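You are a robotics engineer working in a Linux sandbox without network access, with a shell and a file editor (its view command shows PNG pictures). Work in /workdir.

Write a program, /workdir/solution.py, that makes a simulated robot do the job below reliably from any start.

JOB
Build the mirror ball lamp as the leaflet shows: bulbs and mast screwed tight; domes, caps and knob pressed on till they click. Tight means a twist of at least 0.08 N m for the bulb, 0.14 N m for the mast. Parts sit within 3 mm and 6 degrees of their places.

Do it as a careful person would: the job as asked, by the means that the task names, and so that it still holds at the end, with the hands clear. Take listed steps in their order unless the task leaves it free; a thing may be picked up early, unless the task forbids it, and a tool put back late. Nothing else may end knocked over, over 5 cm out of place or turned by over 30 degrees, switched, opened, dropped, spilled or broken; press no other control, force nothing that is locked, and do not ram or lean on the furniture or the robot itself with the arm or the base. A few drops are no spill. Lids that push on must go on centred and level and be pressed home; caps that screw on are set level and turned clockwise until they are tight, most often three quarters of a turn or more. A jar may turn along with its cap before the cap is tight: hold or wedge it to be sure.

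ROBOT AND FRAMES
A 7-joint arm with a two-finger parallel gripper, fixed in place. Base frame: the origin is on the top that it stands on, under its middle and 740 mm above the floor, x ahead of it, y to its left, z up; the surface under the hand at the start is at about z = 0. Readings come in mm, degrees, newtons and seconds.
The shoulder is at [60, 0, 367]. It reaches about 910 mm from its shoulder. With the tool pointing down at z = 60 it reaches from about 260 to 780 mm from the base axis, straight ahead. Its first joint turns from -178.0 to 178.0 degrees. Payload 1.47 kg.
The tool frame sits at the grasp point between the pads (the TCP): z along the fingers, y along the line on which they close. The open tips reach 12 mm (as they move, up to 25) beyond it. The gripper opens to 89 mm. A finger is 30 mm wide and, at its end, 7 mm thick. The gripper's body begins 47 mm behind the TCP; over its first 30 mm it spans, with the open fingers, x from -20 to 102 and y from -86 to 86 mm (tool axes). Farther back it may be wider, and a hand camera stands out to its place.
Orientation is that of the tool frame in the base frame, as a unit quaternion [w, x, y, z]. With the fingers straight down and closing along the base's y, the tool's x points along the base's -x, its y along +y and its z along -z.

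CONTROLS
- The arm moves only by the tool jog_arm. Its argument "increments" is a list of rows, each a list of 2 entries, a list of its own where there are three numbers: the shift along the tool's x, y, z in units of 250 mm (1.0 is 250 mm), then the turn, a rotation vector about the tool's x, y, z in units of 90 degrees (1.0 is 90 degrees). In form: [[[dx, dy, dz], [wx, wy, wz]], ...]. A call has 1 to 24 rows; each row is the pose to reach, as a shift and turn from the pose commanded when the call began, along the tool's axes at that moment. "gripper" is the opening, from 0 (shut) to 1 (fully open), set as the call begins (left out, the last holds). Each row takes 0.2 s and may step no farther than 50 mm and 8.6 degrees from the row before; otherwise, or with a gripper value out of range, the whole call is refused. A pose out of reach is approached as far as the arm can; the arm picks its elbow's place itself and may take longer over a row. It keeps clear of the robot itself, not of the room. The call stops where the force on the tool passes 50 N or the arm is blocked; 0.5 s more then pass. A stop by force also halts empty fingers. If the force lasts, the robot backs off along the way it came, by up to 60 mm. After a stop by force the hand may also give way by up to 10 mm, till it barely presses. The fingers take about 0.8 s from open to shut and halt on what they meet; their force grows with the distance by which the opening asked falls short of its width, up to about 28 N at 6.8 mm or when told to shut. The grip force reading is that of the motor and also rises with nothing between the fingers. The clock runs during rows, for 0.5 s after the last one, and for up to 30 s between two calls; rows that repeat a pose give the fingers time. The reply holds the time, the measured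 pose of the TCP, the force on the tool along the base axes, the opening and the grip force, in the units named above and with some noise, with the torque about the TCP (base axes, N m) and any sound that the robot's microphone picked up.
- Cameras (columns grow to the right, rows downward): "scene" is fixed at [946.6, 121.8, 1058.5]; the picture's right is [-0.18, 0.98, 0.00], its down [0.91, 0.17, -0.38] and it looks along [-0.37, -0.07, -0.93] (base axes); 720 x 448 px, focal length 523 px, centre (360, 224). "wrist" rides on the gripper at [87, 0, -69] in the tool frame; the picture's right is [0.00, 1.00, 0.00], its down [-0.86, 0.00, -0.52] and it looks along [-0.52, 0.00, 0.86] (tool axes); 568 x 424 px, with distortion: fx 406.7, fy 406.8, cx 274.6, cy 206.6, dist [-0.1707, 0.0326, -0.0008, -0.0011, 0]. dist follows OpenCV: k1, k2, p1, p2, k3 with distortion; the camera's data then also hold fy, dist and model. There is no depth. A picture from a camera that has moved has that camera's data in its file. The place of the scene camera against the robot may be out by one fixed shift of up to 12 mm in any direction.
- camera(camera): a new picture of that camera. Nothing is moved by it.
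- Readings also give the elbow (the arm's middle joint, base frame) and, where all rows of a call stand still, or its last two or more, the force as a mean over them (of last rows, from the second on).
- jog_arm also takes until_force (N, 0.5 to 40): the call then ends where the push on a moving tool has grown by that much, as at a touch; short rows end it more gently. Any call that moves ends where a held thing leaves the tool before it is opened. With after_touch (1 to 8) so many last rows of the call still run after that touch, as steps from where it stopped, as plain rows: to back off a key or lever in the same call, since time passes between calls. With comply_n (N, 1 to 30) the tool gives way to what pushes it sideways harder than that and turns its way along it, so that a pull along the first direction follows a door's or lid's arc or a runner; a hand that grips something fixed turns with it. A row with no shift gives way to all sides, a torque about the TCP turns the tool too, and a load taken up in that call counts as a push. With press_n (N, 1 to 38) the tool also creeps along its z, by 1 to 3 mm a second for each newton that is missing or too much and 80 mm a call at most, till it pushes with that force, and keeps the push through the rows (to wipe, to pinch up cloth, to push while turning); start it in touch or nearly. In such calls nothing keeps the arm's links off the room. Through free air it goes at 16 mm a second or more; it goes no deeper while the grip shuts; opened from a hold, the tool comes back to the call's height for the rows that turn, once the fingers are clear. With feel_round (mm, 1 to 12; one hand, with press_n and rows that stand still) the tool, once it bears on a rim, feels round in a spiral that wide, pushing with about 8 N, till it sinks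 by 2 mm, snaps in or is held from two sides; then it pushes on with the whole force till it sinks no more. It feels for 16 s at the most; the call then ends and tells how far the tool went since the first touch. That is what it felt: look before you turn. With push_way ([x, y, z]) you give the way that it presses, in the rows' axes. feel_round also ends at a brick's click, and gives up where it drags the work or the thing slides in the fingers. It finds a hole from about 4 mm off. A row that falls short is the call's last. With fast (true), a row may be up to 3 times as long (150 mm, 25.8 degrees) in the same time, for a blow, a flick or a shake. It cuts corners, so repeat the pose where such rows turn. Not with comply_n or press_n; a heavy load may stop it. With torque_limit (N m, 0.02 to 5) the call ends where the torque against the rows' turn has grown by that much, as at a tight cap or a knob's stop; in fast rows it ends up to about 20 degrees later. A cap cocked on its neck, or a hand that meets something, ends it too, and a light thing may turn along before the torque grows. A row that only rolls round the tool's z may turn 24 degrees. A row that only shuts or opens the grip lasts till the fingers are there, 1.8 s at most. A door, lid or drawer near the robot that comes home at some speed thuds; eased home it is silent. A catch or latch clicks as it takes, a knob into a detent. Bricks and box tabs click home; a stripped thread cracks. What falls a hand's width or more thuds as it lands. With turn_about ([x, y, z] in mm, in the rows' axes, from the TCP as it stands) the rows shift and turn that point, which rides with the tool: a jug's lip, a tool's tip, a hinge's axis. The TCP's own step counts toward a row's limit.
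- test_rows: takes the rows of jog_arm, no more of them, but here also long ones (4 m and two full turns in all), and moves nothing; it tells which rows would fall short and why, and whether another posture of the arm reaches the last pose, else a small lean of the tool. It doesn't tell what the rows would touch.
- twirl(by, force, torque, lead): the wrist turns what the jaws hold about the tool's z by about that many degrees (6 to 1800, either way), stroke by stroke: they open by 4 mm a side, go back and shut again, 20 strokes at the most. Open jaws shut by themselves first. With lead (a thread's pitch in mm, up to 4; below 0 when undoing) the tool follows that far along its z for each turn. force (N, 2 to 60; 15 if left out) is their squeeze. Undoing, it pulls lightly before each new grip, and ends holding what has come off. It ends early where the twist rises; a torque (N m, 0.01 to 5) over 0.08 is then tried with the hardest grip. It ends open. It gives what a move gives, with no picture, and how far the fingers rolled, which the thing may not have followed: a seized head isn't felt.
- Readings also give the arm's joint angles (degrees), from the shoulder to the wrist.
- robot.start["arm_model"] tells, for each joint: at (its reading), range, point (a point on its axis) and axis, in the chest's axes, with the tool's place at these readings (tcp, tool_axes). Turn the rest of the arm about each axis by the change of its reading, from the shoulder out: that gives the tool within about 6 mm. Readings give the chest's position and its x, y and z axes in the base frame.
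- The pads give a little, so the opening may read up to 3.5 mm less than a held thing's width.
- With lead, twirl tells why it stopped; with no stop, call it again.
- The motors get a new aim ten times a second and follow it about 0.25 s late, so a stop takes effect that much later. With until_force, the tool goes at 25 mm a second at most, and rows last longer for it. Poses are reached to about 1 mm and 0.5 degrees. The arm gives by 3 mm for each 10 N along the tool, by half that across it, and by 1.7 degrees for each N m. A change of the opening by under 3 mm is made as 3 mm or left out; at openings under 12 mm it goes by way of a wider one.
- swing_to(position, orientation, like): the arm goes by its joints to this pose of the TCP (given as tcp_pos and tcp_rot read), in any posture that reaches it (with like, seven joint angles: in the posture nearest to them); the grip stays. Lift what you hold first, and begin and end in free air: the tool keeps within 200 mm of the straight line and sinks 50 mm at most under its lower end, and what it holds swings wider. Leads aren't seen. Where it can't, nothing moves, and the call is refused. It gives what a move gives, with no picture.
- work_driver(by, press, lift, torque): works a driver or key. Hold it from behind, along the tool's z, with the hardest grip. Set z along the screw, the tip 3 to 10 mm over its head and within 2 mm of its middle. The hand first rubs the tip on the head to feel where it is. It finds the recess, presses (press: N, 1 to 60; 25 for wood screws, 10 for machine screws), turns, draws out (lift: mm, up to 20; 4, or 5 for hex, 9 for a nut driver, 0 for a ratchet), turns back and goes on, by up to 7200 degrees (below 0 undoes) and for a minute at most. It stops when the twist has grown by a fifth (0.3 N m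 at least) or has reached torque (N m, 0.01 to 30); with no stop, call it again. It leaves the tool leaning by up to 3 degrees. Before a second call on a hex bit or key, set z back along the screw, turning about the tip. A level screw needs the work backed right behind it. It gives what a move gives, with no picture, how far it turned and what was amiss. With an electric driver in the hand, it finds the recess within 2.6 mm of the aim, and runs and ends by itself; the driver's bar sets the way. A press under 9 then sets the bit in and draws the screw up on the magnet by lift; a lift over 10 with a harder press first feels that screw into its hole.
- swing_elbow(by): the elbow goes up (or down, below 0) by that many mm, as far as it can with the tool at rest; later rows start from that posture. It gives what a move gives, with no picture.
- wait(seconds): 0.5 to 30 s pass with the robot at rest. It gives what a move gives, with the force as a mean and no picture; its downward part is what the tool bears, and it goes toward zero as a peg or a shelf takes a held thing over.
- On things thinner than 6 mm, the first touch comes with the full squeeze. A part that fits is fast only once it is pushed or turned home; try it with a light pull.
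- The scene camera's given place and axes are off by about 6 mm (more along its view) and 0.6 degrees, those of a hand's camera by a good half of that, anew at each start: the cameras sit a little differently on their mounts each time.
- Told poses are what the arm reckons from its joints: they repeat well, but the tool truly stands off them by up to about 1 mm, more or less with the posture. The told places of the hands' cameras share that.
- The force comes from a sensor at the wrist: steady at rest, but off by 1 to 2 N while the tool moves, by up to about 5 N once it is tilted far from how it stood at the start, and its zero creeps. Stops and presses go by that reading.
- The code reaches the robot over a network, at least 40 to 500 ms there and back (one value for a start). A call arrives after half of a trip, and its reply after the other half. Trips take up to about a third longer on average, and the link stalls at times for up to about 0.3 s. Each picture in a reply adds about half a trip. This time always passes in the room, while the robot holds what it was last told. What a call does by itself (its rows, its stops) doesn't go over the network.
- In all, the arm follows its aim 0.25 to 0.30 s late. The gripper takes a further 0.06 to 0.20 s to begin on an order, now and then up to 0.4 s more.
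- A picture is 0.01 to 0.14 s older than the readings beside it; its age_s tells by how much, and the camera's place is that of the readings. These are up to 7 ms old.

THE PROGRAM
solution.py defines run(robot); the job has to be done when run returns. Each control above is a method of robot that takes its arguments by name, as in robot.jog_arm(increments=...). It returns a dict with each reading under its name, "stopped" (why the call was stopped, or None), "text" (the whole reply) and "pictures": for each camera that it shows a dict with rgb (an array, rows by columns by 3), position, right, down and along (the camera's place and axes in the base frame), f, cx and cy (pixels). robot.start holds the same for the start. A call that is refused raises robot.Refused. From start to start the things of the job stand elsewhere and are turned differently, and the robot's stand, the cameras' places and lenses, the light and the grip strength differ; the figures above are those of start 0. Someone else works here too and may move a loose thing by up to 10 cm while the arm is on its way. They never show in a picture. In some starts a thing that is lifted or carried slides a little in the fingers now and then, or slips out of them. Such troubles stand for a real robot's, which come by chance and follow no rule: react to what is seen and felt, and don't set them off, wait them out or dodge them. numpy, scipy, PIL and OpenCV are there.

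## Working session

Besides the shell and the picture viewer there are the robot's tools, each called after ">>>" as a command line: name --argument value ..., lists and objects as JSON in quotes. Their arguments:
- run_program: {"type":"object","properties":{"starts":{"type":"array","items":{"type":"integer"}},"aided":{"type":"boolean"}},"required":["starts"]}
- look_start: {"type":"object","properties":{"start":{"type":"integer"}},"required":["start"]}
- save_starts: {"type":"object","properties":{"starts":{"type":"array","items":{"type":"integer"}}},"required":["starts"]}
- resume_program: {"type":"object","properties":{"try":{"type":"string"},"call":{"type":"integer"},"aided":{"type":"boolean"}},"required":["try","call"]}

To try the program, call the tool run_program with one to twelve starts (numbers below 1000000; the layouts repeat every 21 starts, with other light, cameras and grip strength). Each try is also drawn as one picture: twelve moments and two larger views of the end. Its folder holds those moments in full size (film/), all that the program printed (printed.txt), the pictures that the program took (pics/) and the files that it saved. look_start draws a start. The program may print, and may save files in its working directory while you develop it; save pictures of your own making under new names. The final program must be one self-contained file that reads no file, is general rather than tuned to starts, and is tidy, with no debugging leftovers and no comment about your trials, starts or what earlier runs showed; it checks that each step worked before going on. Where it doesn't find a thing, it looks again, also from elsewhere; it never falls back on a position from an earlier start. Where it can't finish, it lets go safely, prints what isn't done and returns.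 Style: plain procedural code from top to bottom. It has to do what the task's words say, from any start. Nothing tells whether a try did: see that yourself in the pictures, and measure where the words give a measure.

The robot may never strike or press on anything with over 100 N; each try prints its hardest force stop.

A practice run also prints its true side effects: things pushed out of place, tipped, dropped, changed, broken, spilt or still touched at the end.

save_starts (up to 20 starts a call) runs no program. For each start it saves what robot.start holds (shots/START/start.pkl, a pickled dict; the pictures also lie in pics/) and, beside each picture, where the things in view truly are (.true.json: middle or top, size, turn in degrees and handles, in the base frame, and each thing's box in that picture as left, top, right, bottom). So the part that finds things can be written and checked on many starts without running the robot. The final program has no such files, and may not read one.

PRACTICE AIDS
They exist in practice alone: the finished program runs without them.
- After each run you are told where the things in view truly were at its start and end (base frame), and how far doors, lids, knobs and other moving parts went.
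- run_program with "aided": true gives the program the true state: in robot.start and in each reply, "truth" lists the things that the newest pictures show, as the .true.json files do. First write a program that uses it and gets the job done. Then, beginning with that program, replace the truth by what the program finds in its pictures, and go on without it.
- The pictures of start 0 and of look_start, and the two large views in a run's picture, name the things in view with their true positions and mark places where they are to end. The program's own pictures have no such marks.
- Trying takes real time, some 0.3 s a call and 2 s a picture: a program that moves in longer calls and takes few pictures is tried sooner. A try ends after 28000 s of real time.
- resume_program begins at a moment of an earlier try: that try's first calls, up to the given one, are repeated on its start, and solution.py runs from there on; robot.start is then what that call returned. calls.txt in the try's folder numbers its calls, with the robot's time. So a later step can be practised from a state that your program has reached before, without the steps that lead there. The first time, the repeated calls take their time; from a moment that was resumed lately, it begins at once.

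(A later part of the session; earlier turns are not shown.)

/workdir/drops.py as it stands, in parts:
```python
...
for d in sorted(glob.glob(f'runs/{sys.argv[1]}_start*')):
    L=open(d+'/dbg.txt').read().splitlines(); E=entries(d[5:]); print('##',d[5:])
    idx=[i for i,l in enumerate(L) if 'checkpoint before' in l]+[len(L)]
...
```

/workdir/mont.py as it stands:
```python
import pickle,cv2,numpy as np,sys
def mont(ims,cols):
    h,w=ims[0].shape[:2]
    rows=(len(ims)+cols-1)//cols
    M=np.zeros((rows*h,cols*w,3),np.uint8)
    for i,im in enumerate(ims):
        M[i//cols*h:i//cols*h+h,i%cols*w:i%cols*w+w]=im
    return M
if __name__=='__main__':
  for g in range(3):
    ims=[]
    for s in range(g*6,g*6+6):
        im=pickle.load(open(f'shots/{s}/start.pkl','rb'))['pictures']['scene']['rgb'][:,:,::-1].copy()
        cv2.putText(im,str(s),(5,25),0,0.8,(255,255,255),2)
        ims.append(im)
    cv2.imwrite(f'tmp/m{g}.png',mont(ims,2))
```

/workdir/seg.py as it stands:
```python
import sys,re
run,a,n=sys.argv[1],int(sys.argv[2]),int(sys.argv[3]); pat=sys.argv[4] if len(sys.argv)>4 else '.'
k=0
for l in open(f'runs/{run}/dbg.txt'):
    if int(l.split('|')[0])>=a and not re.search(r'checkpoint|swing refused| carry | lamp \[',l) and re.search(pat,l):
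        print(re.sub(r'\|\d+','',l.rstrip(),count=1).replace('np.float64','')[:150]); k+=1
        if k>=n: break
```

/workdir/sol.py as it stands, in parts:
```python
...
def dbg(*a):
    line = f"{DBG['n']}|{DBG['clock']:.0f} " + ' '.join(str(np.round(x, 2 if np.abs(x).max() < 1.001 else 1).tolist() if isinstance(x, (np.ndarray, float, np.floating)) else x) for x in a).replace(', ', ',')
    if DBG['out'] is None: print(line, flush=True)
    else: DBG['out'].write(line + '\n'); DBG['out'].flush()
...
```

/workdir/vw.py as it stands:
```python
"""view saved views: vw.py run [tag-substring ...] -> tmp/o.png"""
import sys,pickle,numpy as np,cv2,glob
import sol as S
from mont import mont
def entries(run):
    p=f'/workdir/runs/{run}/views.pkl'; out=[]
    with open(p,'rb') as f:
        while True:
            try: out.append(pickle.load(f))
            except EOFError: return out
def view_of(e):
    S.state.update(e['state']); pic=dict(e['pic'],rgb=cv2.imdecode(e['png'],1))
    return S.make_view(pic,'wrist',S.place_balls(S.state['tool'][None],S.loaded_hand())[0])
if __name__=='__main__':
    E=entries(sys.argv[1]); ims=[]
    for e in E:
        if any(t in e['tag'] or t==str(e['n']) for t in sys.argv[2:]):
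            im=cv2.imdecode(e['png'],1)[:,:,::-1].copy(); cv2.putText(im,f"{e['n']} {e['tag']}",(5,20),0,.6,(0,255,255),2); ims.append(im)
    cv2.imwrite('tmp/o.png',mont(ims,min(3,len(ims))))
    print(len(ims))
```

View /workdir/tmp/o.png

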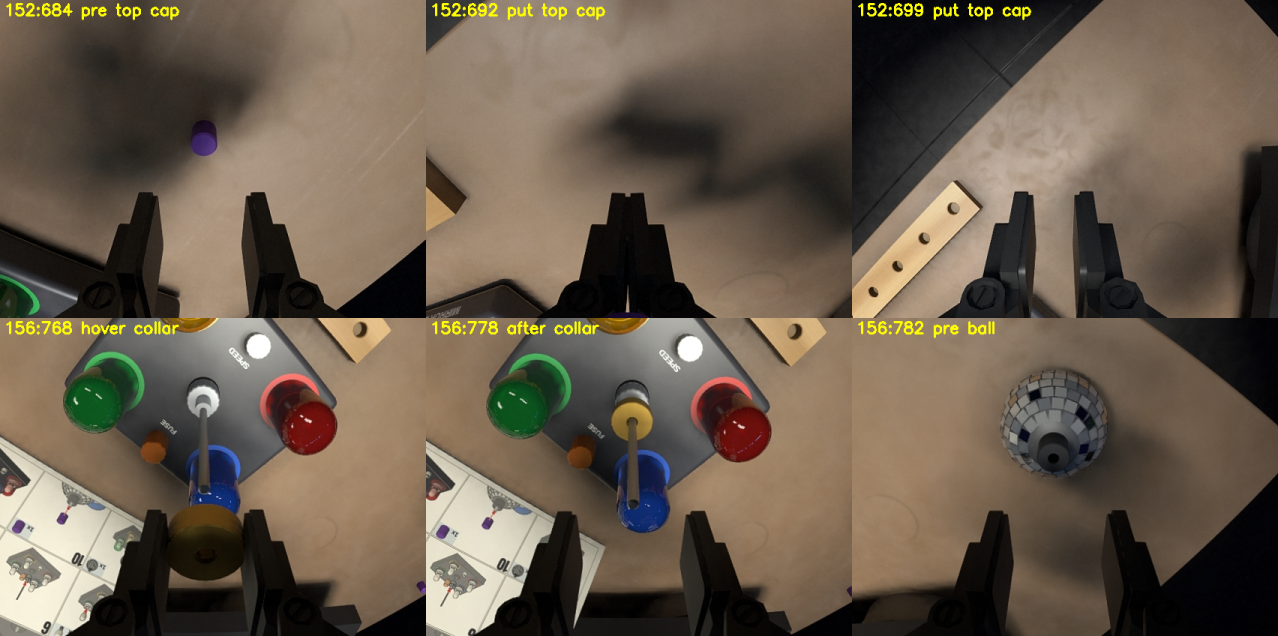

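```bash
cd /workdir; cat drops.py | head -40; grep -H -B3 "slipped out" runs/0[2-4]*_start*/dbg.txt | grep -v "^--" | sed 's#runs/##; s#/dbg.txt##' | cut -c1-190 | grep -v "refit\|assign" | tail -70
```

```text
"""drops.py RUN: per step with a drop or failure: where it fell, outcome"""
import sys,glob,re,pickle,numpy as np,collections
from vw import entries
import sol as S
NAME={'knob':'speed knob','top cap':'tip cap','ball':'mirror ball'}
for d in sorted(glob.glob(f'runs/{sys.argv[1]}_start*')):
    L=open(d+'/dbg.txt').read().splitlines(); E=entries(d[5:]); print('##',d[5:])
    idx=[i for i,l in enumerate(L) if 'checkpoint before' in l]+[len(L)]
    for a,b in zip(idx,idx[1:]):
        seg=L[a:b]; tr=[l.split('TROUBLE ')[1] for l in seg if 'TROUBLE' in l]
        dr=[l for l in seg if ' DROP ' in l]
        if not dr and len(tr)<3: continue
        kind=L[a].split(' ',4)[4]; where=''
        if dr:
            n=int(dr[0].split('|')[0]); n2=int(L[b-1].split('|')[0]); p=np.array(eval(re.search(r'\[.*\]',dr[0])[0])); k=dr[0].split('DROP ')[1].split(' [')[0]
            e0=[e for e in E if e['n']>n][0]
            others=[S.middle_of(k,t['pose']) for t in e0['state']['things'] if t['kind']==k and t['pose'] is not None]
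            for e in E:
                if n<e['n']<=n2:
                    c=[t for t in e['truth'] or [] if t['name']==NAME.get(k,k) and all(np.linalg.norm(np.array(t['centre'])-o)>12 for o in others)]
                    if c:
                        t=c[0]; q=np.array(t['centre']); l=S.apply(S.inverse(e['state']['lamp']['pose']),q)
                        where=f"{k if k!=kind else ''} z{p[2]:.0f} went {np.linalg.norm((q-p)[:2]):.0f} r{np.hypot(*q[:2]):.0f} lamp{l.round().astype(int).tolist()} tilt{t['tilt']}"; break
            else: where=f'z{p[2]:.0f} never seen'
        c=collections.Counter(re.sub(r'the |is |\b'+kind+r'\b','',t)[:22].strip() for t in tr if 'dropped' not in t and 'FAILED' not in t)
        print(' ','FAIL' if any('FAILED' in t for t in tr) else 'ok  ',L[a].split('|')[0],kind,where.replace(', ',','),'|',', '.join(f'{v}x {k}' for k,v in c.items()))
037_start16:183|308 TROUBLE the fuse slipped out of the fingers
037_start16-216|361 grip fuse 5.6 expected 6.2 F [0.0,0.4,0.6]
037_start16-217|362    . z 72.2 F [0.0,0.3,-0.3] T [-0.05,-0.01,0.0] w 0.0 {'stopped': 'row 4: the held thing left the tool'}
037_start16:217|362 TROUBLE the fuse slipped out of the fingers
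037_start4-89|180 grip fuse 5.5 expected 6.2 F [0.1,-0.1,0.4]
037_start4-90|182    . z 86.8 F [0.0,-0.4,-0.2] T [0.06,0.02,-0.01] w 0.0 {'stopped': 'row 5: the held thing left the tool'}
037_start4:90|182 TROUBLE the fuse slipped out of the fingers
037_start4-136|266 grip fuse 5.5 expected 6.2 F [0.2,-0.6,0.7]
037_start4-137|268 carry 0.65
037_start4-139|269 held fuse foot [0.06,0.7,0.7] turn 0.14 [0.51,0.39,0.33,0.24,0.33,0.26,0.26,0.28] err [-0.5,-1.4,-0.6] tilt 90/90
037_start4:140|271 TROUBLE the fuse slipped out of the fingers
037_start4-176|339 carry 0.86
037_start4-177|340    . z 86.5 F [0.3,0.0,-0.4] T [0.01,0.06,0.0] w 0.0 {'stopped': 'the held thing left the tool'}
037_start4-178|342    . z 86.6 F [0.1,-0.1,-0.5] T [0.02,0.03,0.0] w 0.0 {'stopped': 'the held thing left the tool'}
037_start4:178|342 TROUBLE the fuse slipped out of the fingers
037_start4-229|436 grip fuse 5.5 expected 6.2 F [0.5,0.2,0.9]
037_start4-230|437    . z 86.8 F [-0.2,0.0,-0.6] T [0.01,-0.03,-0.01] w 0.0 {'stopped': 'row 4: the held thing left the tool'}
037_start4:230|437 TROUBLE the fuse slipped out of the fingers
037_start4-271|510 grip fuse 5.5 expected 6.2 F [0.5,-0.2,-0.4]
037_start4-272|512 carry 0.82
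037_start4-274|514 held fuse foot [0.27,0.25,0.27] turn 0.07 [0.52,0.35,0.37,0.31,0.31,0.35,0.29,0.16] err [-2.0,-1.8,-0.2] tilt 90/90
037_start4:275|515 TROUBLE the fuse slipped out of the fingers
037_start4-342|638 carry 1.2
037_start4-344|640 held fuse foot [-0.2,0.7,4.3] turn 11.0 [0.59,0.59,0.5,0.29,0.34,0.62,0.29,0.5] err [-3.1,-1.4,-0.8] tilt 90/101
037_start4-347|645    . z 51.6 F [0.3,-0.5,-0.4] T [0.06,0.06,-0.02] w 0.0 {'stopped': 'row 1: the held thing left the tool'}
037_start4:347|645 TROUBLE the fuse slipped out of the fingers
037_start4-386|713 carry 1.2
037_start4-387|716    . z 88.8 F [0.9,-0.2,-0.4] T [0.01,0.11,0.01] w 0.0 {'stopped': 'the held thing left the tool'}
037_start4-388|719    . z 88.8 F [0.2,-0.5,-0.6] T [0.04,0.03,0.0] w 0.0 {'stopped': 'the held thing left the tool'}
037_start4:388|719 TROUBLE the fuse slipped out of the fingers
037_start4-474|876 carry 1.2
037_start4-476|877 held fuse foot [0.26,-0.04,0.24] turn 0.01 [0.53,0.41,0.37,0.3,0.34,0.34,0.27,0.15] err [-1.9,-1.8,-0.6] tilt 89/90
037_start4-478|880    . z 80.3 F [0.1,0.1,-0.6] T [-0.04,0.01,0.0] w 0.0 {'stopped': 'row 2: the held thing left the tool'}
037_start4:478|880 TROUBLE the fuse slipped out of the fingers
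037_start4-511|942 carry 1.4
037_start4-513|943 held fuse foot [0.62,-0.63,0.61] turn 0.25 [0.57,0.48,0.5,0.42,0.47,0.42,0.24,0.2] err [-1.8,-1.3,-0.3] tilt 91/90
037_start4-516|950    . z 33.8 F [0.5,-0.4,-0.8] T [0.03,0.07,0.0] w 0.0 {'stopped': 'row 10: the held thing left the tool'}
037_start4:516|950 TROUBLE the fuse slipped out of the fingers
037_start4-532|979 grip fuse 5.5 expected 6.2 F [0.1,-0.2,-0.1]
037_start4-533|981    . z 86.9 F [0.2,-0.1,-0.7] T [-0.01,0.04,-0.01] w 0.0 {'stopped': 'row 5: the held thing left the tool'}
037_start4:533|981 TROUBLE the fuse slipped out of the fingers
037_start4-579|1067 grip fuse 5.2 expected 6.2 F [0.1,0.0,1.2]
037_start4-580|1069    . z 86.8 F [0.3,-0.1,-0.8] T [-0.01,0.04,-0.03] w 0.0 {'stopped': 'row 5: the held thing left the tool'}
037_start4:580|1069 TROUBLE the fuse slipped out of the fingers
037_start7-63|112 carry 0.86
037_start7-67|117 held fuse foot [1.2,0.0,1.2] turn 0.05 [0.51,0.44,0.3,0.22,0.33,0.37,0.22,0.16] err [-0.7,-0.4,-0.3] tilt 90/90
037_start7-69|121    . z 50.0 F [0.0,0.4,0.4] T [-0.07,-0.01,0.0] w 0.0 {'stopped': 'row 8: the held thing left the tool','heard': 'thud'}
037_start7:69|121 TROUBLE the fuse slipped out of the fingers
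037_start7-86|146 carry 0.7
037_start7-87|147    . z 88.3 F [0.0,0.1,0.0] T [-0.03,0.0,0.0] w 0.0 {'stopped': 'the held thing left the tool'}
037_start7-88|150    . z 88.2 F [0.0,-0.2,0.0] T [0.01,0.0,0.0] w 0.0 {'stopped': 'the held thing left the tool','heard': 'thud,thud,thud'}
037_start7:88|150 TROUBLE the fuse slipped out of the fingers
037_start7-336|560 grip mast 29.4 expected 30.0 F [0.8,-0.2,0.8]
037_start7-337|561    . z 90.3 F [0.6,-0.2,0.5] T [0.04,0.02,-0.03] w 0.0 {'stopped': 'row 4: the held thing left the tool'}
037_start7:337|561 TROUBLE the mast slipped out of the fingers
037_start7-1248|2312 carry 2.1
037_start7-1249|2314    . z 110.5 F [0.2,-1.7,2.0] T [0.03,0.11,0.02] w 0.0 {'stopped': 'the held thing left the tool'}
037_start7-1250|2316    . z 109.7 F [-1.2,1.0,0.4] T [-0.07,-0.14,-0.14] w 0.0 {'stopped': 'the held thing left the tool'}
037_start7:1250|2316 TROUBLE the collar slipped out of the fingers
040_start134-717|1460 grip ball 20.0 expected 20.0 F [1.0,-0.6,-0.7]
040_start134-718|1461    . z 163.4 F [0.9,-0.4,-0.8] T [0.1,0.06,0.03] w 0.0 {'stopped': 'row 5: the held thing left the tool'}
040_start134:718|1461 TROUBLE the ball slipped out of the fingers
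041_start156-787|1582 carry 1.5
041_start156-789|1585    . z 293.5 F [-0.8,0.5,-0.2] T [-0.09,-0.13,0.01] w 0.0 {'stopped': 'the held thing left the tool','heard': 'thud'}
041_start156-790|1587    . z 290.8 F [0.3,0.5,0.0] T [-0.07,0.04,0.0] w 0.0 {'stopped': 'the held thing left the tool','heard': 'thud,thud'}
041_start156:790|1587 TROUBLE the ball slipped out of the fingers
041_start161-730|1496 carry 2.7
041_start161-731|1497    . z 161.1 F [-0.3,-0.1,-0.4] T [-0.02,-0.06,0.0] w 0.0 {'stopped': 'the held thing left the tool'}
041_start161-732|1499    . z 161.0 F [-0.5,-0.2,-0.6] T [0.0,-0.09,0.01] w 0.0 {'stopped': 'the held thing left the tool'}
041_start161:732|1499 TROUBLE the ball slipped out of the fingers
```

```bash
cd /workdir; for f in $(grep -l "slipped out" runs/0*_start*/dbg.txt | grep -v "runs/03[0-57-9]\|runs/02[0-9]"); do echo "## $f"; grep -B3 "slipped out" $f | cut -c1-170 | grep -v "refit\|assign" | head -8; done 2>/dev/null | head -120; ls runs | sed 's/_start.*//' | uniq -c | tr '\n' ' '
```

```text
## runs/036_start124/dbg.txt
378|886 grip mast 14.1 expected 14.0 F [0.0,-0.9,0.3]
379|888    . z 89.3 F [0.0,-0.8,0.2] T [0.11,0.01,0.06] w 0.0 {'stopped': 'row 5: the held thing left the tool'}
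379|888 TROUBLE the mast slipped out of the fingers
## runs/036_start125/dbg.txt
168|280 carry 2.3
169|282    . z 201.6 F [1.8,0.4,2.9] T [-0.1,0.1,0.04] w 20.1 {'stopped': 'the held thing left the tool'}
170|284    . z 197.7 F [0.1,0.5,0.6] T [-0.08,0.01,0.01] w 0.0 {'stopped': 'the held thing left the tool'}
170|284 TROUBLE the reflector slipped out of the fingers
--
706|1490 carry 1.8
707|1491    . z 312.0 F [-0.2,-1.8,-6.8] T [-0.07,-0.39,0.16] w 0.0 {'stopped': 'the held thing left the tool','heard': 'thud'}
708|1492    . z 82.0 F [3.5,0.6,-7.0] T [-0.15,0.15,-0.13] w 0.0 {'stopped': 'the held thing left the tool'}
## runs/036_start129/dbg.txt
633|1534 grip collar 30.7 expected 32.0 F [0.7,0.6,-0.1]
634|1536    . z 89.2 F [1.0,0.9,-0.5] T [-0.13,0.17,0.01] w 0.0 {'stopped': 'row 5: the held thing left the tool'}
634|1536 TROUBLE the collar slipped out of the fingers
## runs/040_start134/dbg.txt
717|1460 grip ball 20.0 expected 20.0 F [1.0,-0.6,-0.7]
718|1461    . z 163.4 F [0.9,-0.4,-0.8] T [0.1,0.06,0.03] w 0.0 {'stopped': 'row 5: the held thing left the tool'}
718|1461 TROUBLE the ball slipped out of the fingers
## runs/041_start156/dbg.txt
787|1582 carry 1.5
789|1585    . z 293.5 F [-0.8,0.5,-0.2] T [-0.09,-0.13,0.01] w 0.0 {'stopped': 'the held thing left the tool','heard': 'thud'}
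790|1587    . z 290.8 F [0.3,0.5,0.0] T [-0.07,0.04,0.0] w 0.0 {'stopped': 'the held thing left the tool','heard': 'thud,thud'}
790|1587 TROUBLE the ball slipped out of the fingers
## runs/041_start161/dbg.txt
730|1496 carry 2.7
731|1497    . z 161.1 F [-0.3,-0.1,-0.4] T [-0.02,-0.06,0.0] w 0.0 {'stopped': 'the held thing left the tool'}
732|1499    . z 161.0 F [-0.5,-0.2,-0.6] T [0.0,-0.09,0.01] w 0.0 {'stopped': 'the held thing left the tool'}
732|1499 TROUBLE the ball slipped out of the fingers
      1 002       1 004       1 005       1 006       4 007      11 008      10 009       1 010       1 011       1 012       1 013       1 014       1 015       1 016       1 017       1 018       1 019       1 020       2 021       3 022      12 023       1 024       1 025       6 026       7 027       7 028       1 029       7 030       1 031       1 032       1 033       1 034       1 035      10 036       6 037       6 038       6 039      10 040      10 041 
```

```bash
cd /workdir; cat tmp/t_held.py; cat > tmp/t_bulbstat.py <<'E'
import glob,re,sys
import numpy as np
n=0
for f in sorted(glob.glob('runs/036_*/dbg.txt')+glob.glob('runs/04*_*/dbg.txt')):
    L=open(f).read().splitlines()
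    for i,l in enumerate(L):
        m=re.search(r'^(\d+)\|\d+ held (\S+(?: \S+)?) foot (\[.*?\]) turn (\S+) (\[.*?\])',l)
        if not m: continue
        k=m[2]; t=float(m[4]); ft=np.linalg.norm(eval(m[3])); n+=k=='bulb'
        if t>3 or ft>3.5:
            nx=[re.sub(r'^\d+\|\d+ ','',x)[:42] for x in L[i+1:i+8] if ' . ' not in x][:2]
            print(f[5:17],m[1],k,'%.1f'%ft,t,m[5],'|',' | '.join(nx))
print(n)
E
python3 tmp/t_bulbstat.py
```

```text
import sys,cv2,numpy as np, sol as S
from vw import entries, view_of
from mont import mont
ims=[]
for a in sys.argv[1:]:
    run,n=a.split(':'); e=min(entries(run),key=lambda e:abs(e['n']-int(n)))
    v=view_of(e); im=cv2.imdecode(e['png'],1)[:,:,::-1].copy(); K=3
    im=cv2.resize(im,None,fx=K,fy=K,interpolation=cv2.INTER_CUBIC)
    kind=S.state['held']['kind']; f0=v['tool']@S.state['in_hand']
    try: S.refit_held(v)
    except S.Trouble as t: print(t)
    f1=v['tool']@S.state['in_hand']
    for f,c in ((f0,(0,255,0)),(f1,(0,0,255))):
        for p in S.project(v,S.edges_of(kind,f,v,1.5)[0]): cv2.circle(im,tuple(np.rint((p+.5)*K-.5).astype(int)),1,c,-1)
    c=((S.project(v,S.middle_of(kind,f0))+.5)*K).astype(int); im=np.pad(im,((250,250),(250,250),(0,0)))
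    im=im[c[1]+30:c[1]+470,c[0]+50:c[0]+450].copy(); cv2.putText(im,a[9:],(5,20),0,.6,(0,255,255),2); ims.append(im)
cv2.imwrite('tmp/o.png',mont(ims,3))
036_start123 293 bulb 2.2 3.1 [0.7,0.67,0.73,0.74,0.69,0.62,0.46,0.69] | down [70.0,53.8,59.9] [1.0,-0.4,1.2] | lamp [0.42,-0.35,-0.14] edges 0.95 share 0
036_start124 280 bulb 2.1 3.3 [0.78,0.79,0.81,0.77,0.74,0.75,0.49,0.61] | down [70.4,54.1,56.7] [0.3,-0.9,3.5] | lamp [0.19,-0.31,-0.18] edges 0.97 share 0
036_start124 350 bulb 1.8 3.1 [0.73,0.73,0.74,0.78,0.63,0.7,0.42,0.55] | down [-69.3,-55.9,65.8] [0.5,-0.4,0.7] | down [-69.8,-56.2,59.1] [0.4,-0.6,0.8]
036_start128 386 mast 5.9 2.9 [0.72,0.74,0.74,0.75,0.72,0.72,0.36,0.41] | put mast [-0.5,0.1,-6.2] [-0.1,-0.4,1.1] | ===== mast c7.0/sl-40/tilt54/o18 438.3
040_start134 263 bulb 6.8 9.4 [0.59,0.59,0.59,0.59,0.61,0.4,0.52,0.41] | carry 4.2 | swing refused 3 [54.9,52.5,-12.7,74.0,-30.
040_start134 270 bulb 6.8 10.0 [0.69,0.57,0.73,0.73,0.66,0.53,0.59,0.33] | carry 5.7 | lamp [0.21,-0.28,-0.02] edges 0.72 share 0
040_start134 322 bulb 6.4 8.5 [0.76,0.73,0.74,0.78,0.71,0.57,0.53,0.64] | carry 3.4 | lamp [-0.47,-0.01,0.04] edges 0.9 share 0.
040_start134 325 bulb 5.7 7.8 [0.65,0.63,0.71,0.62,0.48,0.78,0.4,0.48] | down [70.7,54.2,60.1] [1.0,-1.7,3.7] | down [70.7,54.2,60.1] [0.6,0.2,0.9]
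040_start134 349 bulb 7.2 9.4 [0.69,0.82,0.72,0.73,0.68,0.88,0.53,0.57] | carry 1.9 | lamp [0.18,0.03,0.01] edges 0.96 share 0.2
040_start136 247 bulb 16.7 21.7 [0.8,0.78,0.72,0.73,0.66,0.76,0.55,0.83] | carry 1.5 | lamp [0.49,-0.18,0.28] edges 0.96 share 0.
040_start136 298 bulb 1.9 3.5 [0.79,0.79,0.83,0.74,0.67,0.54,0.46,0.49] | down [-68.3,52.3,61.6] [-0.1,-2.7,0.3] | down [-69.4,53.7,58.8] [0.2,-0.4,0.3]
040_start138 262 bulb 7.0 8.0 [0.82,0.8,0.8,0.8,0.68,0.84,0.49,0.55] | carry 2.1 | lamp [-0.56,-0.37,-0.02] edges 0.96 share 
040_start138 265 bulb 10.1 12.6 [0.85,0.82,0.84,0.85,0.83,0.6,0.69,0.57] | carry 3.0 | lamp [-0.17,0.27,-0.08] edges 0.94 share 0
040_start138 302 bulb 2.2 9.4 [0.5,0.67,0.56,0.39,0.61,0.26,0.42,0.4] | down [69.9,-55.0,62.1] [-0.2,0.0,1.1] | down [69.9,-55.1,62.1] [-0.3,0.0,1.4]
040_start138 359 bulb 4.3 10.7 [0.48,0.5,0.58,0.48,0.58,0.24,0.56,0.48] | down [-70.3,-54.4,62.1] [-0.2,0.3,1.8] | down [-70.3,-54.5,62.1] [-0.2,0.4,1.8]
040_start138 376 bulb 7.4 8.7 [0.63,0.58,0.58,0.62,0.62,0.63,0.6,0.51] | carry 3.9 | lamp [-0.16,0.31,0.07] edges 0.93 share 0.
040_start139 283 bulb 1.4 3.1 [0.76,0.78,0.78,0.66,0.66,0.75,0.45,0.58] | down [70.6,54.0,57.2] [0.8,-0.6,0.8] | lamp [0.28,-0.28,-0.38] edges 0.94 share 0
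040_start140 168 reflector 1.2 3.2 [0.69,0.73,0.74,0.26,0.64,0.71,0.43,0.67] | down [70.0,-56.1,47.5] [0.1,-0.3,0.8] | lamp [-0.07,0.26,0.12] edges 0.95 share 0.
040_start141 228 bulb 3.8 8.6 [0.56,0.57,0.6,0.58,0.57,0.29,0.54,0.54] | down [-69.4,55.4,65.1] [-0.4,0.0,1.7] | down [-69.3,55.2,65.1] [-0.1,-0.1,2.0]
040_start141 252 bulb 11.7 16.9 [0.66,0.67,0.57,0.54,0.67,0.62,0.64,0.26] | carry 6.1 | lamp [-0.05,-0.02,0.49] edges 0.95 share 0
041_start147 301 bulb 7.0 9.8 [0.65,0.66,0.67,0.66,0.68,0.63,0.47,0.46] | carry 4.3 | lamp [0.1,0.08,-0.15] edges 0.96 share 0.1
041_start147 318 bulb 4.0 5.5 [0.77,0.79,0.79,0.22,0.57,0.76,0.27,0.61] | put bulb [0.16,-0.01,0.51] [0.2,0.1,0.3] | assign bulb [0.85] [419.6,-180.8,13.5] err
041_start147 346 bulb 2.3 3.7 [0.62,0.65,0.66,0.64,0.66,0.59,0.44,0.46] | down [68.9,-55.7,60.2] [0.2,-0.1,0.4] | down [68.8,-55.5,57.0] [-0.2,0.0,0.3]
041_start148 265 bulb 5.0 7.1 [0.68,0.65,0.68,0.65,0.69,0.6,0.44,0.4] | down [70.4,55.0,67.3] [-0.2,-0.3,1.0] | down [70.5,55.0,67.2] [0.0,-0.2,1.3]
041_start148 310 bulb 5.1 7.3 [0.61,0.61,0.63,0.62,0.67,0.52,0.42,0.36] | down [69.6,54.9,67.6] [0.1,0.0,1.2] | down [69.6,54.7,67.6] [0.0,-0.3,1.4]
041_start148 356 bulb 5.6 7.5 [0.62,0.56,0.63,0.61,0.65,0.53,0.39,0.28] | down [69.9,55.9,67.6] [-0.2,0.1,1.2] | down [69.8,56.0,67.6] [-0.2,0.0,1.5]
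041_start148 399 bulb 5.3 7.4 [0.62,0.58,0.6,0.6,0.64,0.55,0.42,0.39] | down [70.0,54.6,67.3] [-0.3,0.1,1.7] | down [70.1,54.4,67.3] [0.1,0.1,1.5]
041_start148 489 bulb 2.8 4.6 [0.58,0.56,0.59,0.6,0.59,0.55,0.42,0.33] | down [-70.1,-57.4,57.9] [0.3,-0.6,1.1] | lamp [0.81,-0.38,-0.42] edges 0.97 share 0
041_start152 99 fuse cap 1.8 3.4 [0.85,0.83,0.84,0.86,0.8,0.82,0.67,0.69] | down [-0.1,68.3,55.0] [-0.1,0.5,0.3] | down [-0.1,67.9,54.7] [0.7,-0.7,0.5]
041_start155 369 ball 3.7 1.6 [0.75,0.82,0.8,0.48,0.61,0.62,0.38,0.23] | put ball [-0.05,0.24,0.63] [0.0,0.2,1.3] | near top cap 803.2
041_start161 280 bulb 8.9 10.2 [0.8,0.74,0.76,0.77,0.72,0.88,0.47,0.65] | carry 2.0 | lamp [0.09,-0.15,-0.27] edges 0.96 share 0
041_start165 333 bulb 20.7 23.8 [0.85,0.77,0.79,0.83,0.73,0.71,0.51,0.89] | carry 1.1 | lamp [-0.13,0.41,-0.3] edges 0.97 share 0.
041_start165 449 bulb 4.2 0.12 [0.32,0.78,0.14,0.21,0.17,0.17,0.13,0.13] | put bulb [0.43,-0.59,0.7] [0.0,-0.4,0.9] | ===== bulb c5.1/sl70/tilt22/o18 385.4
174
```

```bash
cd /workdir; export PYTHONPATH=.:$PYTHONPATH; python3 tmp/t_held.py 040_start134:263 040_start136:247 040_start138:262 040_start138:302 040_start141:252 041_start165:333; python3 seg.py 041_start165 305 40 | cut -c1-180
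```

```text
0|0 held bulb foot [-0.1,6.8,0.5] turn 9.4 [0.59,0.59,0.59,0.59,0.61,0.4,0.52,0.41] err -
0|0 held bulb foot [-15.9,3.9,3.2] turn 21.7 [0.8,0.78,0.72,0.73,0.66,0.76,0.55,0.83] err -
0|0 held bulb foot [-6.6,2.2,0.7] turn 8.0 [0.82,0.8,0.8,0.8,0.68,0.84,0.49,0.55] err -
0|0 held bulb foot [-1.2,1.8,-0.6] turn 9.4 [0.5,0.67,0.56,0.39,0.61,0.26,0.42,0.4] err -
0|0 held bulb foot [10.0,-5.7,1.8] turn 16.9 [0.66,0.67,0.57,0.54,0.67,0.62,0.64,0.26] err -
0|0 held bulb foot [-14.4,14.8,0.5] turn 23.8 [0.85,0.77,0.79,0.83,0.73,0.71,0.51,0.89] err -
307 refit bulb [-3.3,1.1,0.0] turn 2.2 score 0.08 of 0.75 err -
312 refit bulb [-0.5,1.2,0.0] turn 1.5 score 0.08 of 0.75 err -
312 TROUBLE the bulb is not where it was
316 assign bulb [0.85] [207.0,-308.1,13.5] err -
320 close bulb 0.92 [206.8,-308.6,13.5] err -
320 found bulb 0.92 [206.8,-308.6,13.5] err -
320 ===== bulb c5.6/sl60/tilt31/o18 371.5
323 refit bulb [0.67,0.16,0.09] turn 0.62 score 0.88 of 0.75 err -
328 grip bulb 25.2 expected 25.6 F [0.7,-0.6,-0.1]
333 held bulb foot [-14.4,14.8,0.5] turn 23.8 [0.85,0.77,0.79,0.83,0.73,0.71,0.51,0.89] err -
336 held bulb foot [0.02,0.15,-0.0] turn 0.05 [1.0,0.7,0.9,0.9,0.9,0.6,0.5,0.4] err -
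342    . z 118.8 F [0.4,-0.8,0.3] T [0.07,0.19,-0.01] w 25.2 {'stopped': 'row 11: touch'}
342 down [70.6,54.8,57.4] [-0.3,0.0,1.2]
343    . z 118.7 F [0.9,-0.5,-0.3] T [0.05,0.17,0.01] w 36.0 {'heard': 'thud'}
347 seated bulb [0.62,-0.19,0.21] [0.19,0.75,1.0] err -
349 seated bulb [-0.41,0.17,0.08] [0.19,0.71,1.0] err -
351 seated bulb [-0.37,0.18,0.08] [0.2,0.71,1.0] err -
351 TROUBLE the bulb is not seen in its place
352 seated bulb [0.82,-0.43,-0.31] [0.28,0.71,1.0] err -
354 seated bulb [0.01,0.67,-0.15] [0.15,0.9,1.0] err -
356 seated bulb [-0.61,0.32,-0.15] [0.17,0.82,1.0] err -
357 seated bulb [0.18,-0.09,0.05] [0.18,0.84,1.0] err -
359 seated bulb [-0.26,0.18,0.05] [0.18,0.72,1.0] err -
361 seated bulb [-0.37,0.18,0.08] [0.2,0.72,1.0] err -
365 assign bulb [0.9] [406.4,376.9,13.5] err -
370 close bulb 0.79 [407.0,376.3,13.5] err -
370 found bulb 0.79 [407.0,376.3,13.5] err -
370 ===== bulb c6.9/sl70/tilt23/o18 554.3
375 refit bulb [0.39,0.58,0.06] turn 2.2 score 0.87 of 0.75 err -
381 grip bulb 25.6 expected 25.6 F [0.2,-1.0,-0.8]
386 held bulb foot [0.31,-0.11,-0.01] turn 0.33 [0.7,0.68,0.69,0.64,0.63,0.65,0.43,0.45] err -
389    . z 103.4 F [0.5,-0.9,0.0] T [0.14,0.23,0.06] w 25.6 {'stopped': 'row 11: touch'}
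389 down [69.5,54.7,56.3] [0.4,-0.3,0.6]
395 seated bulb [-0.02,0.09,-0.13] [0.67,1.0,1.0] err -
398    . z 101.1 F [0.2,-1.2,-0.6] T [0.19,0.03,0.0] w 38.4 {'stopped': 'the twist at the wrist rose to the torque asked for','fingers rolled': 910.0,
398 twirled 6.7
400 seated bulb [0.1,0.07,0.06] [0.68,0.61,1.0] err -
400 ===== bulb c9.5/sl90/tilt15/o18 816.0
403 refit bulb [1.4,-0.4,0.0] turn 4.5 score 0.9 of 0.75 err -
409 grip bulb 26.0 expected 25.6 F [0.1,-0.7,-0.4]
```

View /workdir/tmp/o.png

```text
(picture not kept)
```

```bash
cd /workdir; sed -n 1,364p src/d_pictures.py | awk '/^def (edges_of|fit_pose|likeness|nudged|edge_|make_view|cover|sample|find_edges|strongest)/{p=1} /^def /{if($0!~/def (edges_of|fit_pose|likeness|nudged|edge_|make_view|cover|sample|find_edges|strongest)/)p=0} p'; grep -n "^def " src/d_pictures.py src/g_looking.py src/e_finding.py | cut -c1-150
```

```text
def make_view(picture, camera, balls):
    """A picture made ready for matching. Pixels that the given balls (the robot) cover are marked as hidden."""
    lens = [[picture["f"], 0, picture["cx"]], [0, picture.get("fy", picture["f"]), picture["cy"]], [0, 0, 1.0]]
    view = dict(pose=told_camera(picture), lens=np.array(lens), dist=picture.get("dist", np.zeros(5)),
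                hidden=np.zeros(picture["rgb"].shape[:2], bool))
    if camera == "wrist":
        view["tool"] = view["pose"] @ inverse(state["told_mount"])
        view["pose"] = view["tool"] @ state["camera_mount"]
    light, red, blue = np.moveaxis(log_tints(picture) - np.r_[0, state["cast"][camera]].astype(np.float32), 2, 0)
    hue, saturation = np.degrees(np.arctan2(blue, red)), np.hypot(red, blue)
    warmth = (red * TABLE_TINT[0] + blue * TABLE_TINT[1]) / (TABLE_TINT @ TABLE_TINT)
    colours = {name: ramp(np.abs((hue - middle + 180) % 360 - 180), spread * 1.2, spread * 0.7)
               * ramp(saturation, least * 0.7, least * 1.2) * ramp(light, 2.2, 2.8)
               for name, (middle, spread, least) in HUES.items()}
    colours["grey"] = ramp(warmth, 0.75, 0.4) * ramp(saturation, 0.45, 0.3) * ramp(light, 2.9, 3.5)
    colours["table"] = ramp(np.hypot(red - TABLE_TINT[0], blue - TABLE_TINT[1]), 0.16, 0.1) * ramp(light, 3.0, 3.4)
    colours["paper"] = ramp(warmth, 1.0, 0.75) * ramp(saturation, 0.4, 0.3) * ramp(light, 4.1, 4.6)
    tan = np.maximum(colours.pop("tan"), colours.pop("pale") * ramp(light, 5.1, 5.3))
    tan = tan * ramp(saturation, 0.7, 0.55) + 1e-4
    around = cv2.blur(light * tan, (121, 121)) / cv2.blur(tan, (121, 121))
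    colours["wood"] = tan * ramp(light - around, 0.04, 0.18)
    colours["hole"] = ramp(cv2.morphologyEx(light, cv2.MORPH_BLACKHAT, np.ones((27, 27))), 0.08, 0.3)
    brighter = ramp(cv2.morphologyEx(light, cv2.MORPH_TOPHAT, np.ones((27, 27))), 0.15, 0.35)
    neutral = ramp(warmth, 1.0, 0.75) * ramp(saturation, 0.45, 0.3)
    colours["white"] = np.maximum(brighter * neutral, 0.6 * colours["grey"])
    view["colours"] = {name: colour.astype(np.float16) for name, colour in colours.items()}

    logs = np.log(cv2.GaussianBlur(picture["rgb"].astype(np.float32), (0, 0), 0.7) + 40)
    view["shades"] = logs @ np.array([[0.33, 0.34, 0.33], [1.6, -1.6, 0], [0.8, 0.8, -1.6]], np.float32).T
    dx, dy = (cv2.Sobel(view["shades"], cv2.CV_32F, *order, scale=1 / 8) for order in ((1, 0), (0, 1)))
    xx, xy, yy = (cv2.GaussianBlur((a * b).sum(axis=2), (0, 0), 0.9) for a, b in ((dx, dx), (dx, dy), (dy, dy)))
    view["noise"] = np.sqrt(np.median((xx + yy)[light > 3.8])) if (light > 3.8).any() else 0.01
    view["grain"] = np.dstack([xx - yy, 2 * xy]) / (xx + yy + 0.02 ** 2 + (2 * view["noise"]) ** 2)[..., None]
    view["hidden"] = cover(view, balls)
    return view


def cover(view, balls):
    """The mask of the pixels that these balls cover."""
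    mask = np.zeros(view["hidden"].shape, np.uint8)
    depths = (balls[:, :3] - view["pose"][:3, 3]) @ view["pose"][:3, 2]
    for pixel, radius, depth in zip(project(view, balls[:, :3]), balls[:, 3], depths):
        if depth > 3 * radius:
            cv2.circle(mask, (round(pixel[0]), round(pixel[1])), round(radius * view["lens"][0, 0] / depth + 2), 1, -1)
    return mask.astype(bool)


def sample(image, pixels):
    """The nearest pixels' values; those of the border outside the picture."""
    columns, rows = np.moveaxis(np.rint(pixels).astype(int), -1, 0)
    return image[np.clip(rows, 0, image.shape[0] - 1), np.clip(columns, 0, image.shape[1] - 1)].astype(np.float32)


def edges_of(kind, frame, view, spacing):
    """In the base frame: edge points, their tangents, and points that should have the thing's colour."""
    if kind == "lamp":
        lines = [circle((x, y, height), radius, int(6.3 * radius / spacing)) for x, y in SOCKETS.values()
                 for radius, height in LAMP_CIRCLES]
        inner = np.zeros((0, 3))
    elif kind == "rack":
        corners = np.array([(-1, -1), (1, -1), (1, 1), (-1, 1)]) * RACK_HALF + [RACK_MIDDLE, 0]
        lines = [polygon(np.c_[corners, [RACK_TOP] * 4], spacing * 2)]
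        lines += [circle((x, y, RACK_TOP), 7.6, int(60 / spacing)) for x, y in RACK_HOLES]
        inner = (lines[0][0] - [RACK_MIDDLE, 0, 0]) * [0.95, 0.7, 1] + [RACK_MIDDLE, 0, 0]
    elif kind == "leaflet":
        half, middle = LEAFLET_HALF_WIDTH, np.array([0, LEAFLET_BACK, LEAFLET_TOP]) / 2
        lines = [polygon([(-half, 0, 0), (half, 0, 0), (half, *middle[1:] * 2), (-half, *middle[1:] * 2)], spacing * 3)]
        inner = (lines[0][0] - middle) * 0.96 + middle
    else:
        x, y, z = (view["pose"][:3, 3] - middle_of(kind, frame)) @ frame[:3, :3]
        side = max(math.hypot(x, y), 1e-9)
        slant = 2 * round(math.degrees(math.atan2(side, z)) / 2)
        distance = 1.07 ** round(math.log(math.hypot(side, z), 1.07))
        points, tangents, inner = part_edges(kind, slant, distance, spacing)
        frame = frame @ pose([0, 0, 0], [[x / side, -y / side, 0], [y / side, x / side, 0], [0, 0, 1]])
        lines = [(points, tangents)]
    points, tangents = (np.vstack(column) for column in zip(*lines))
    return apply(frame, points), tangents @ frame[:3, :3].T, apply(frame, inner)


def edge_pixels(view, points, tangents):
    pixels = project(view, points)
    along = unit(project(view, points + 0.3 * tangents) - pixels)
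    return pixels, np.column_stack([along[:, 1], -along[:, 0]])


def edge_offsets(view, points, tangents, reach, hidden=None):
    """For the visible points: the point, its normal in the picture, the pixels to the nearest clear edge, a weight."""
    pixels, normals = edge_pixels(view, points, tangents)
    seen = shown(view, pixels, hidden)
    points, pixels, normals = points[seen], pixels[seen], normals[seen]
    if not len(points):
        return points, normals, np.zeros(0), np.zeros(0)
    steps = np.arange(-reach - 1.5, reach + 1.6, 0.25)
    lines = (pixels[:, None] + normals[:, None] * steps[:, None]).astype(np.float32)
    shades = cv2.remap(view["shades"], lines[..., 0], lines[..., 1], cv2.INTER_LINEAR, borderMode=cv2.BORDER_REPLICATE)
    slope, steps = np.linalg.norm(shades[:, 4:] - shades[:, :-4], axis=2), steps[2:-2]
    peaks = (slope >= np.roll(slope, 1, axis=1)) & (slope >= np.roll(slope, -1, axis=1)) & (np.abs(steps) <= reach)
    best = (np.sqrt(slope) * peaks * np.exp(-0.5 * (steps / reach) ** 2)).argmax(axis=1)
    strength = (slope * peaks)[np.arange(len(best)), best]
    share = np.clip(slope - 0.7 * strength[:, None], 0, None) * (np.abs(steps - steps[best, None]) < 1.1)
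    offsets = (share * steps).sum(axis=1) / (share.sum(axis=1) + 1e-9)
    facing = ramp((sample(view["grain"], pixels + normals * offsets[:, None]) * doubled(normals)).sum(axis=1), 0, 0.6)
    return points, normals, offsets, facing * ramp(strength, 1.5 * view["noise"], 1.5 * view["noise"] + 0.04)


def likeness(view, kind, frame, hidden=None):
    """How well the picture shows this thing there: (edges, colour, share of it in view), each up to 1."""
    points, tangents, inner = edges_of(kind, frame, view, 1.5)
    _, _, offsets, weights = edge_offsets(view, points, tangents, 2.5, hidden)
    if len(offsets) < 8:
        return 0.0, 0.0, 0.0
    slack = 0.8 + 0.3 / pixel_size(view, frame[:3, 3])
    inner = project(view, inner)
    inner = inner[shown(view, inner, hidden)]
    return (np.mean(weights * np.exp(-0.5 * (offsets / slack) ** 2)),
            sample(colour_map(view, kind), inner).mean() if len(inner) else 1.0, len(offsets) / len(points))


def nudged(frame, twist):
    """The frame shifted (mm) and turned (degrees) in its own axes."""
    return frame @ pose(twist[:3], turn_matrix(twist[3:]))


def edge_motion(view, points, normals, frame):
    """The pixels by which the edge points move along their normals for each unit of a twist in this frame."""
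    axes = frame[:3, :3].T[:, None]
    moves = np.concatenate([axes + 0 * points, np.radians(np.cross(axes, points - frame[:3, 3]))])
    return ((project(view, points + 0.1 * moves) - project(view, points)) * normals).sum(axis=2).T / 0.1


def fit_pose(views, kind, frame, spread, pivot=None, reach=4, masks=None):
    """The pose near frame that fits the pictures. spread: how far it may stray, in the axes of pivot."""
    if pivot is None:
        pivot = pose(middle_of(kind, frame) if kind in PARTS else frame[:3, 3])
    local, moved = inverse(pivot) @ frame, np.zeros(6)
    for reach in (reach, 0.7 * reach + 0.6, 0.4 * reach + 1.2, 2, 2):
        rows = []
        for view, hidden in zip(views, masks or [None] * len(views)):
            points, normals, offsets, weights = offsets_of(view, kind, frame, reach, hidden)
            motion = edge_motion(view, points, normals, shifted(pivot, pivot[:3, :3] @ moved[:3]))
            rows.append((motion, offsets, weights))
        moved += robust_step(*(np.concatenate(column) for column in zip(*rows)), reach, moved, spread)
        frame = nudged(pivot, moved) @ local
    return frame


src/d_pictures.py:9:def ramp(value, low, high):
src/d_pictures.py:13:def told_camera(picture):
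src/d_pictures.py:18:def log_tints(picture):
src/d_pictures.py:24:def colour_cast(pictures):
src/d_pictures.py:33:def make_view(picture, camera, balls):
src/d_pictures.py:70:def project(view, points):
src/d_pictures.py:83:def pixel_size(view, point):
src/d_pictures.py:87:def cover(view, balls):
src/d_pictures.py:97:def sample(image, pixels):
src/d_pictures.py:103:def shown(view, pixels, hidden=None):
src/d_pictures.py:114:def circle(middle, radius, count):
src/d_pictures.py:120:def polygon(corners, spacing):
src/d_pictures.py:129:def block(middle, half, top, foot=0.0):
src/d_pictures.py:136:def pieces_of(kind):
src/d_pictures.py:155:def silhouettes(view, things, margin=1):
src/d_pictures.py:168:def part_edges(kind, slant, distance, spacing):
src/d_pictures.py:210:def edges_of(kind, frame, view, spacing):
src/d_pictures.py:237:def colour_map(view, kind):
src/d_pictures.py:241:def edge_pixels(view, points, tangents):
src/d_pictures.py:247:def doubled(normals):
src/d_pictures.py:254:def edge_offsets(view, points, tangents, reach, hidden=None):
src/d_pictures.py:274:def likeness(view, kind, frame, hidden=None):
src/d_pictures.py:287:def ring_offsets(view, frame, reach, hidden):
src/d_pictures.py:304:def offsets_of(view, kind, frame, reach, hidden=None):
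src/d_pictures.py:310:def nudged(frame, twist):
src/d_pictures.py:315:def edge_motion(view, points, normals, frame):
src/d_pictures.py:322:def robust_step(motion, offsets, weights, reach, moved, spread):
src/d_pictures.py:332:def fit_pose(views, kind, frame, spread, pivot=None, reach=4, masks=None):
src/d_pictures.py:348:def calibrate(views, lamp):
src/g_looking.py:8:def take_view(robot):
src/g_looking.py:15:def sight_line():
src/g_looking.py:25:def viewpoints(points, distance, leans, yaw_step=30):
src/g_looking.py:38:def free_postures(tools, gap=25):
src/g_looking.py:48:def arrive(robot, joints):
src/g_looking.py:61:def table_cells(views):
src/g_looking.py:76:def survey(robot, cells, distance=445):
src/g_looking.py:102:def look_at(robot, point, distance, leans=(0, 20), unlike=()):
src/g_looking.py:116:def look_closely(robot, point):
src/g_looking.py:122:def mask_before(view, point, skip):
src/g_looking.py:131:def fit_loose(views, thing, frame, either_way):
src/g_looking.py:137:def set_lamp(frame):
src/g_looking.py:145:def seated(kind, spot):
src/g_looking.py:151:def place_fuse():
src/g_looking.py:158:def loose(kind=None):
src/g_looking.py:163:def on_table(spots):
src/g_looking.py:167:def strayed(thing):
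src/g_looking.py:172:def take_stock(views, fallen):
src/g_looking.py:186:def find_big(robot, views, kind, more=()):
src/g_looking.py:196:def explore(robot):
src/g_looking.py:221:def searches(robot, thing):
src/g_looking.py:246:def find_part(robot, thing):
src/g_looking.py:266:def refit_lamp(view, guess=None):
src/g_looking.py:285:def find_lamp(robot):
src/g_looking.py:296:def find_rack(robot):
src/g_looking.py:305:def begin(robot):
src/e_finding.py:8:def marks_of(kind):
src/e_finding.py:29:def overhead(views, colour, points):
src/e_finding.py:40:def likely_places(views, kind):
src/e_finding.py:65:def fit_big(views, kind, frame):
src/e_finding.py:74:def locate_big(views, kind):
src/e_finding.py:92:def ground_points(view, pixels, height):
src/e_finding.py:99:def over_table(points, margin=0.0):
src/e_finding.py:105:def over(thing, points, margin=0.0):
src/e_finding.py:110:def scan(view, kind, rise, floor, hidden, wanted):
src/e_finding.py:158:def share_in_view(view, hidden, kind, frame):
src/e_finding.py:162:def on_its_side(kind, frame):
src/e_finding.py:167:def ball_axis(views, masks, frame):
src/e_finding.py:197:def settled(kind, frame, rise, floor):
src/e_finding.py:203:def fit_resting(views, masks, kind, frame, either_way=True):
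src/e_finding.py:233:def view_matches(views, masks, kind, frame):
src/e_finding.py:241:def match(views, masks, kind, frame):
src/e_finding.py:247:def detect(views, kind, rises, wanted, base=None):
```

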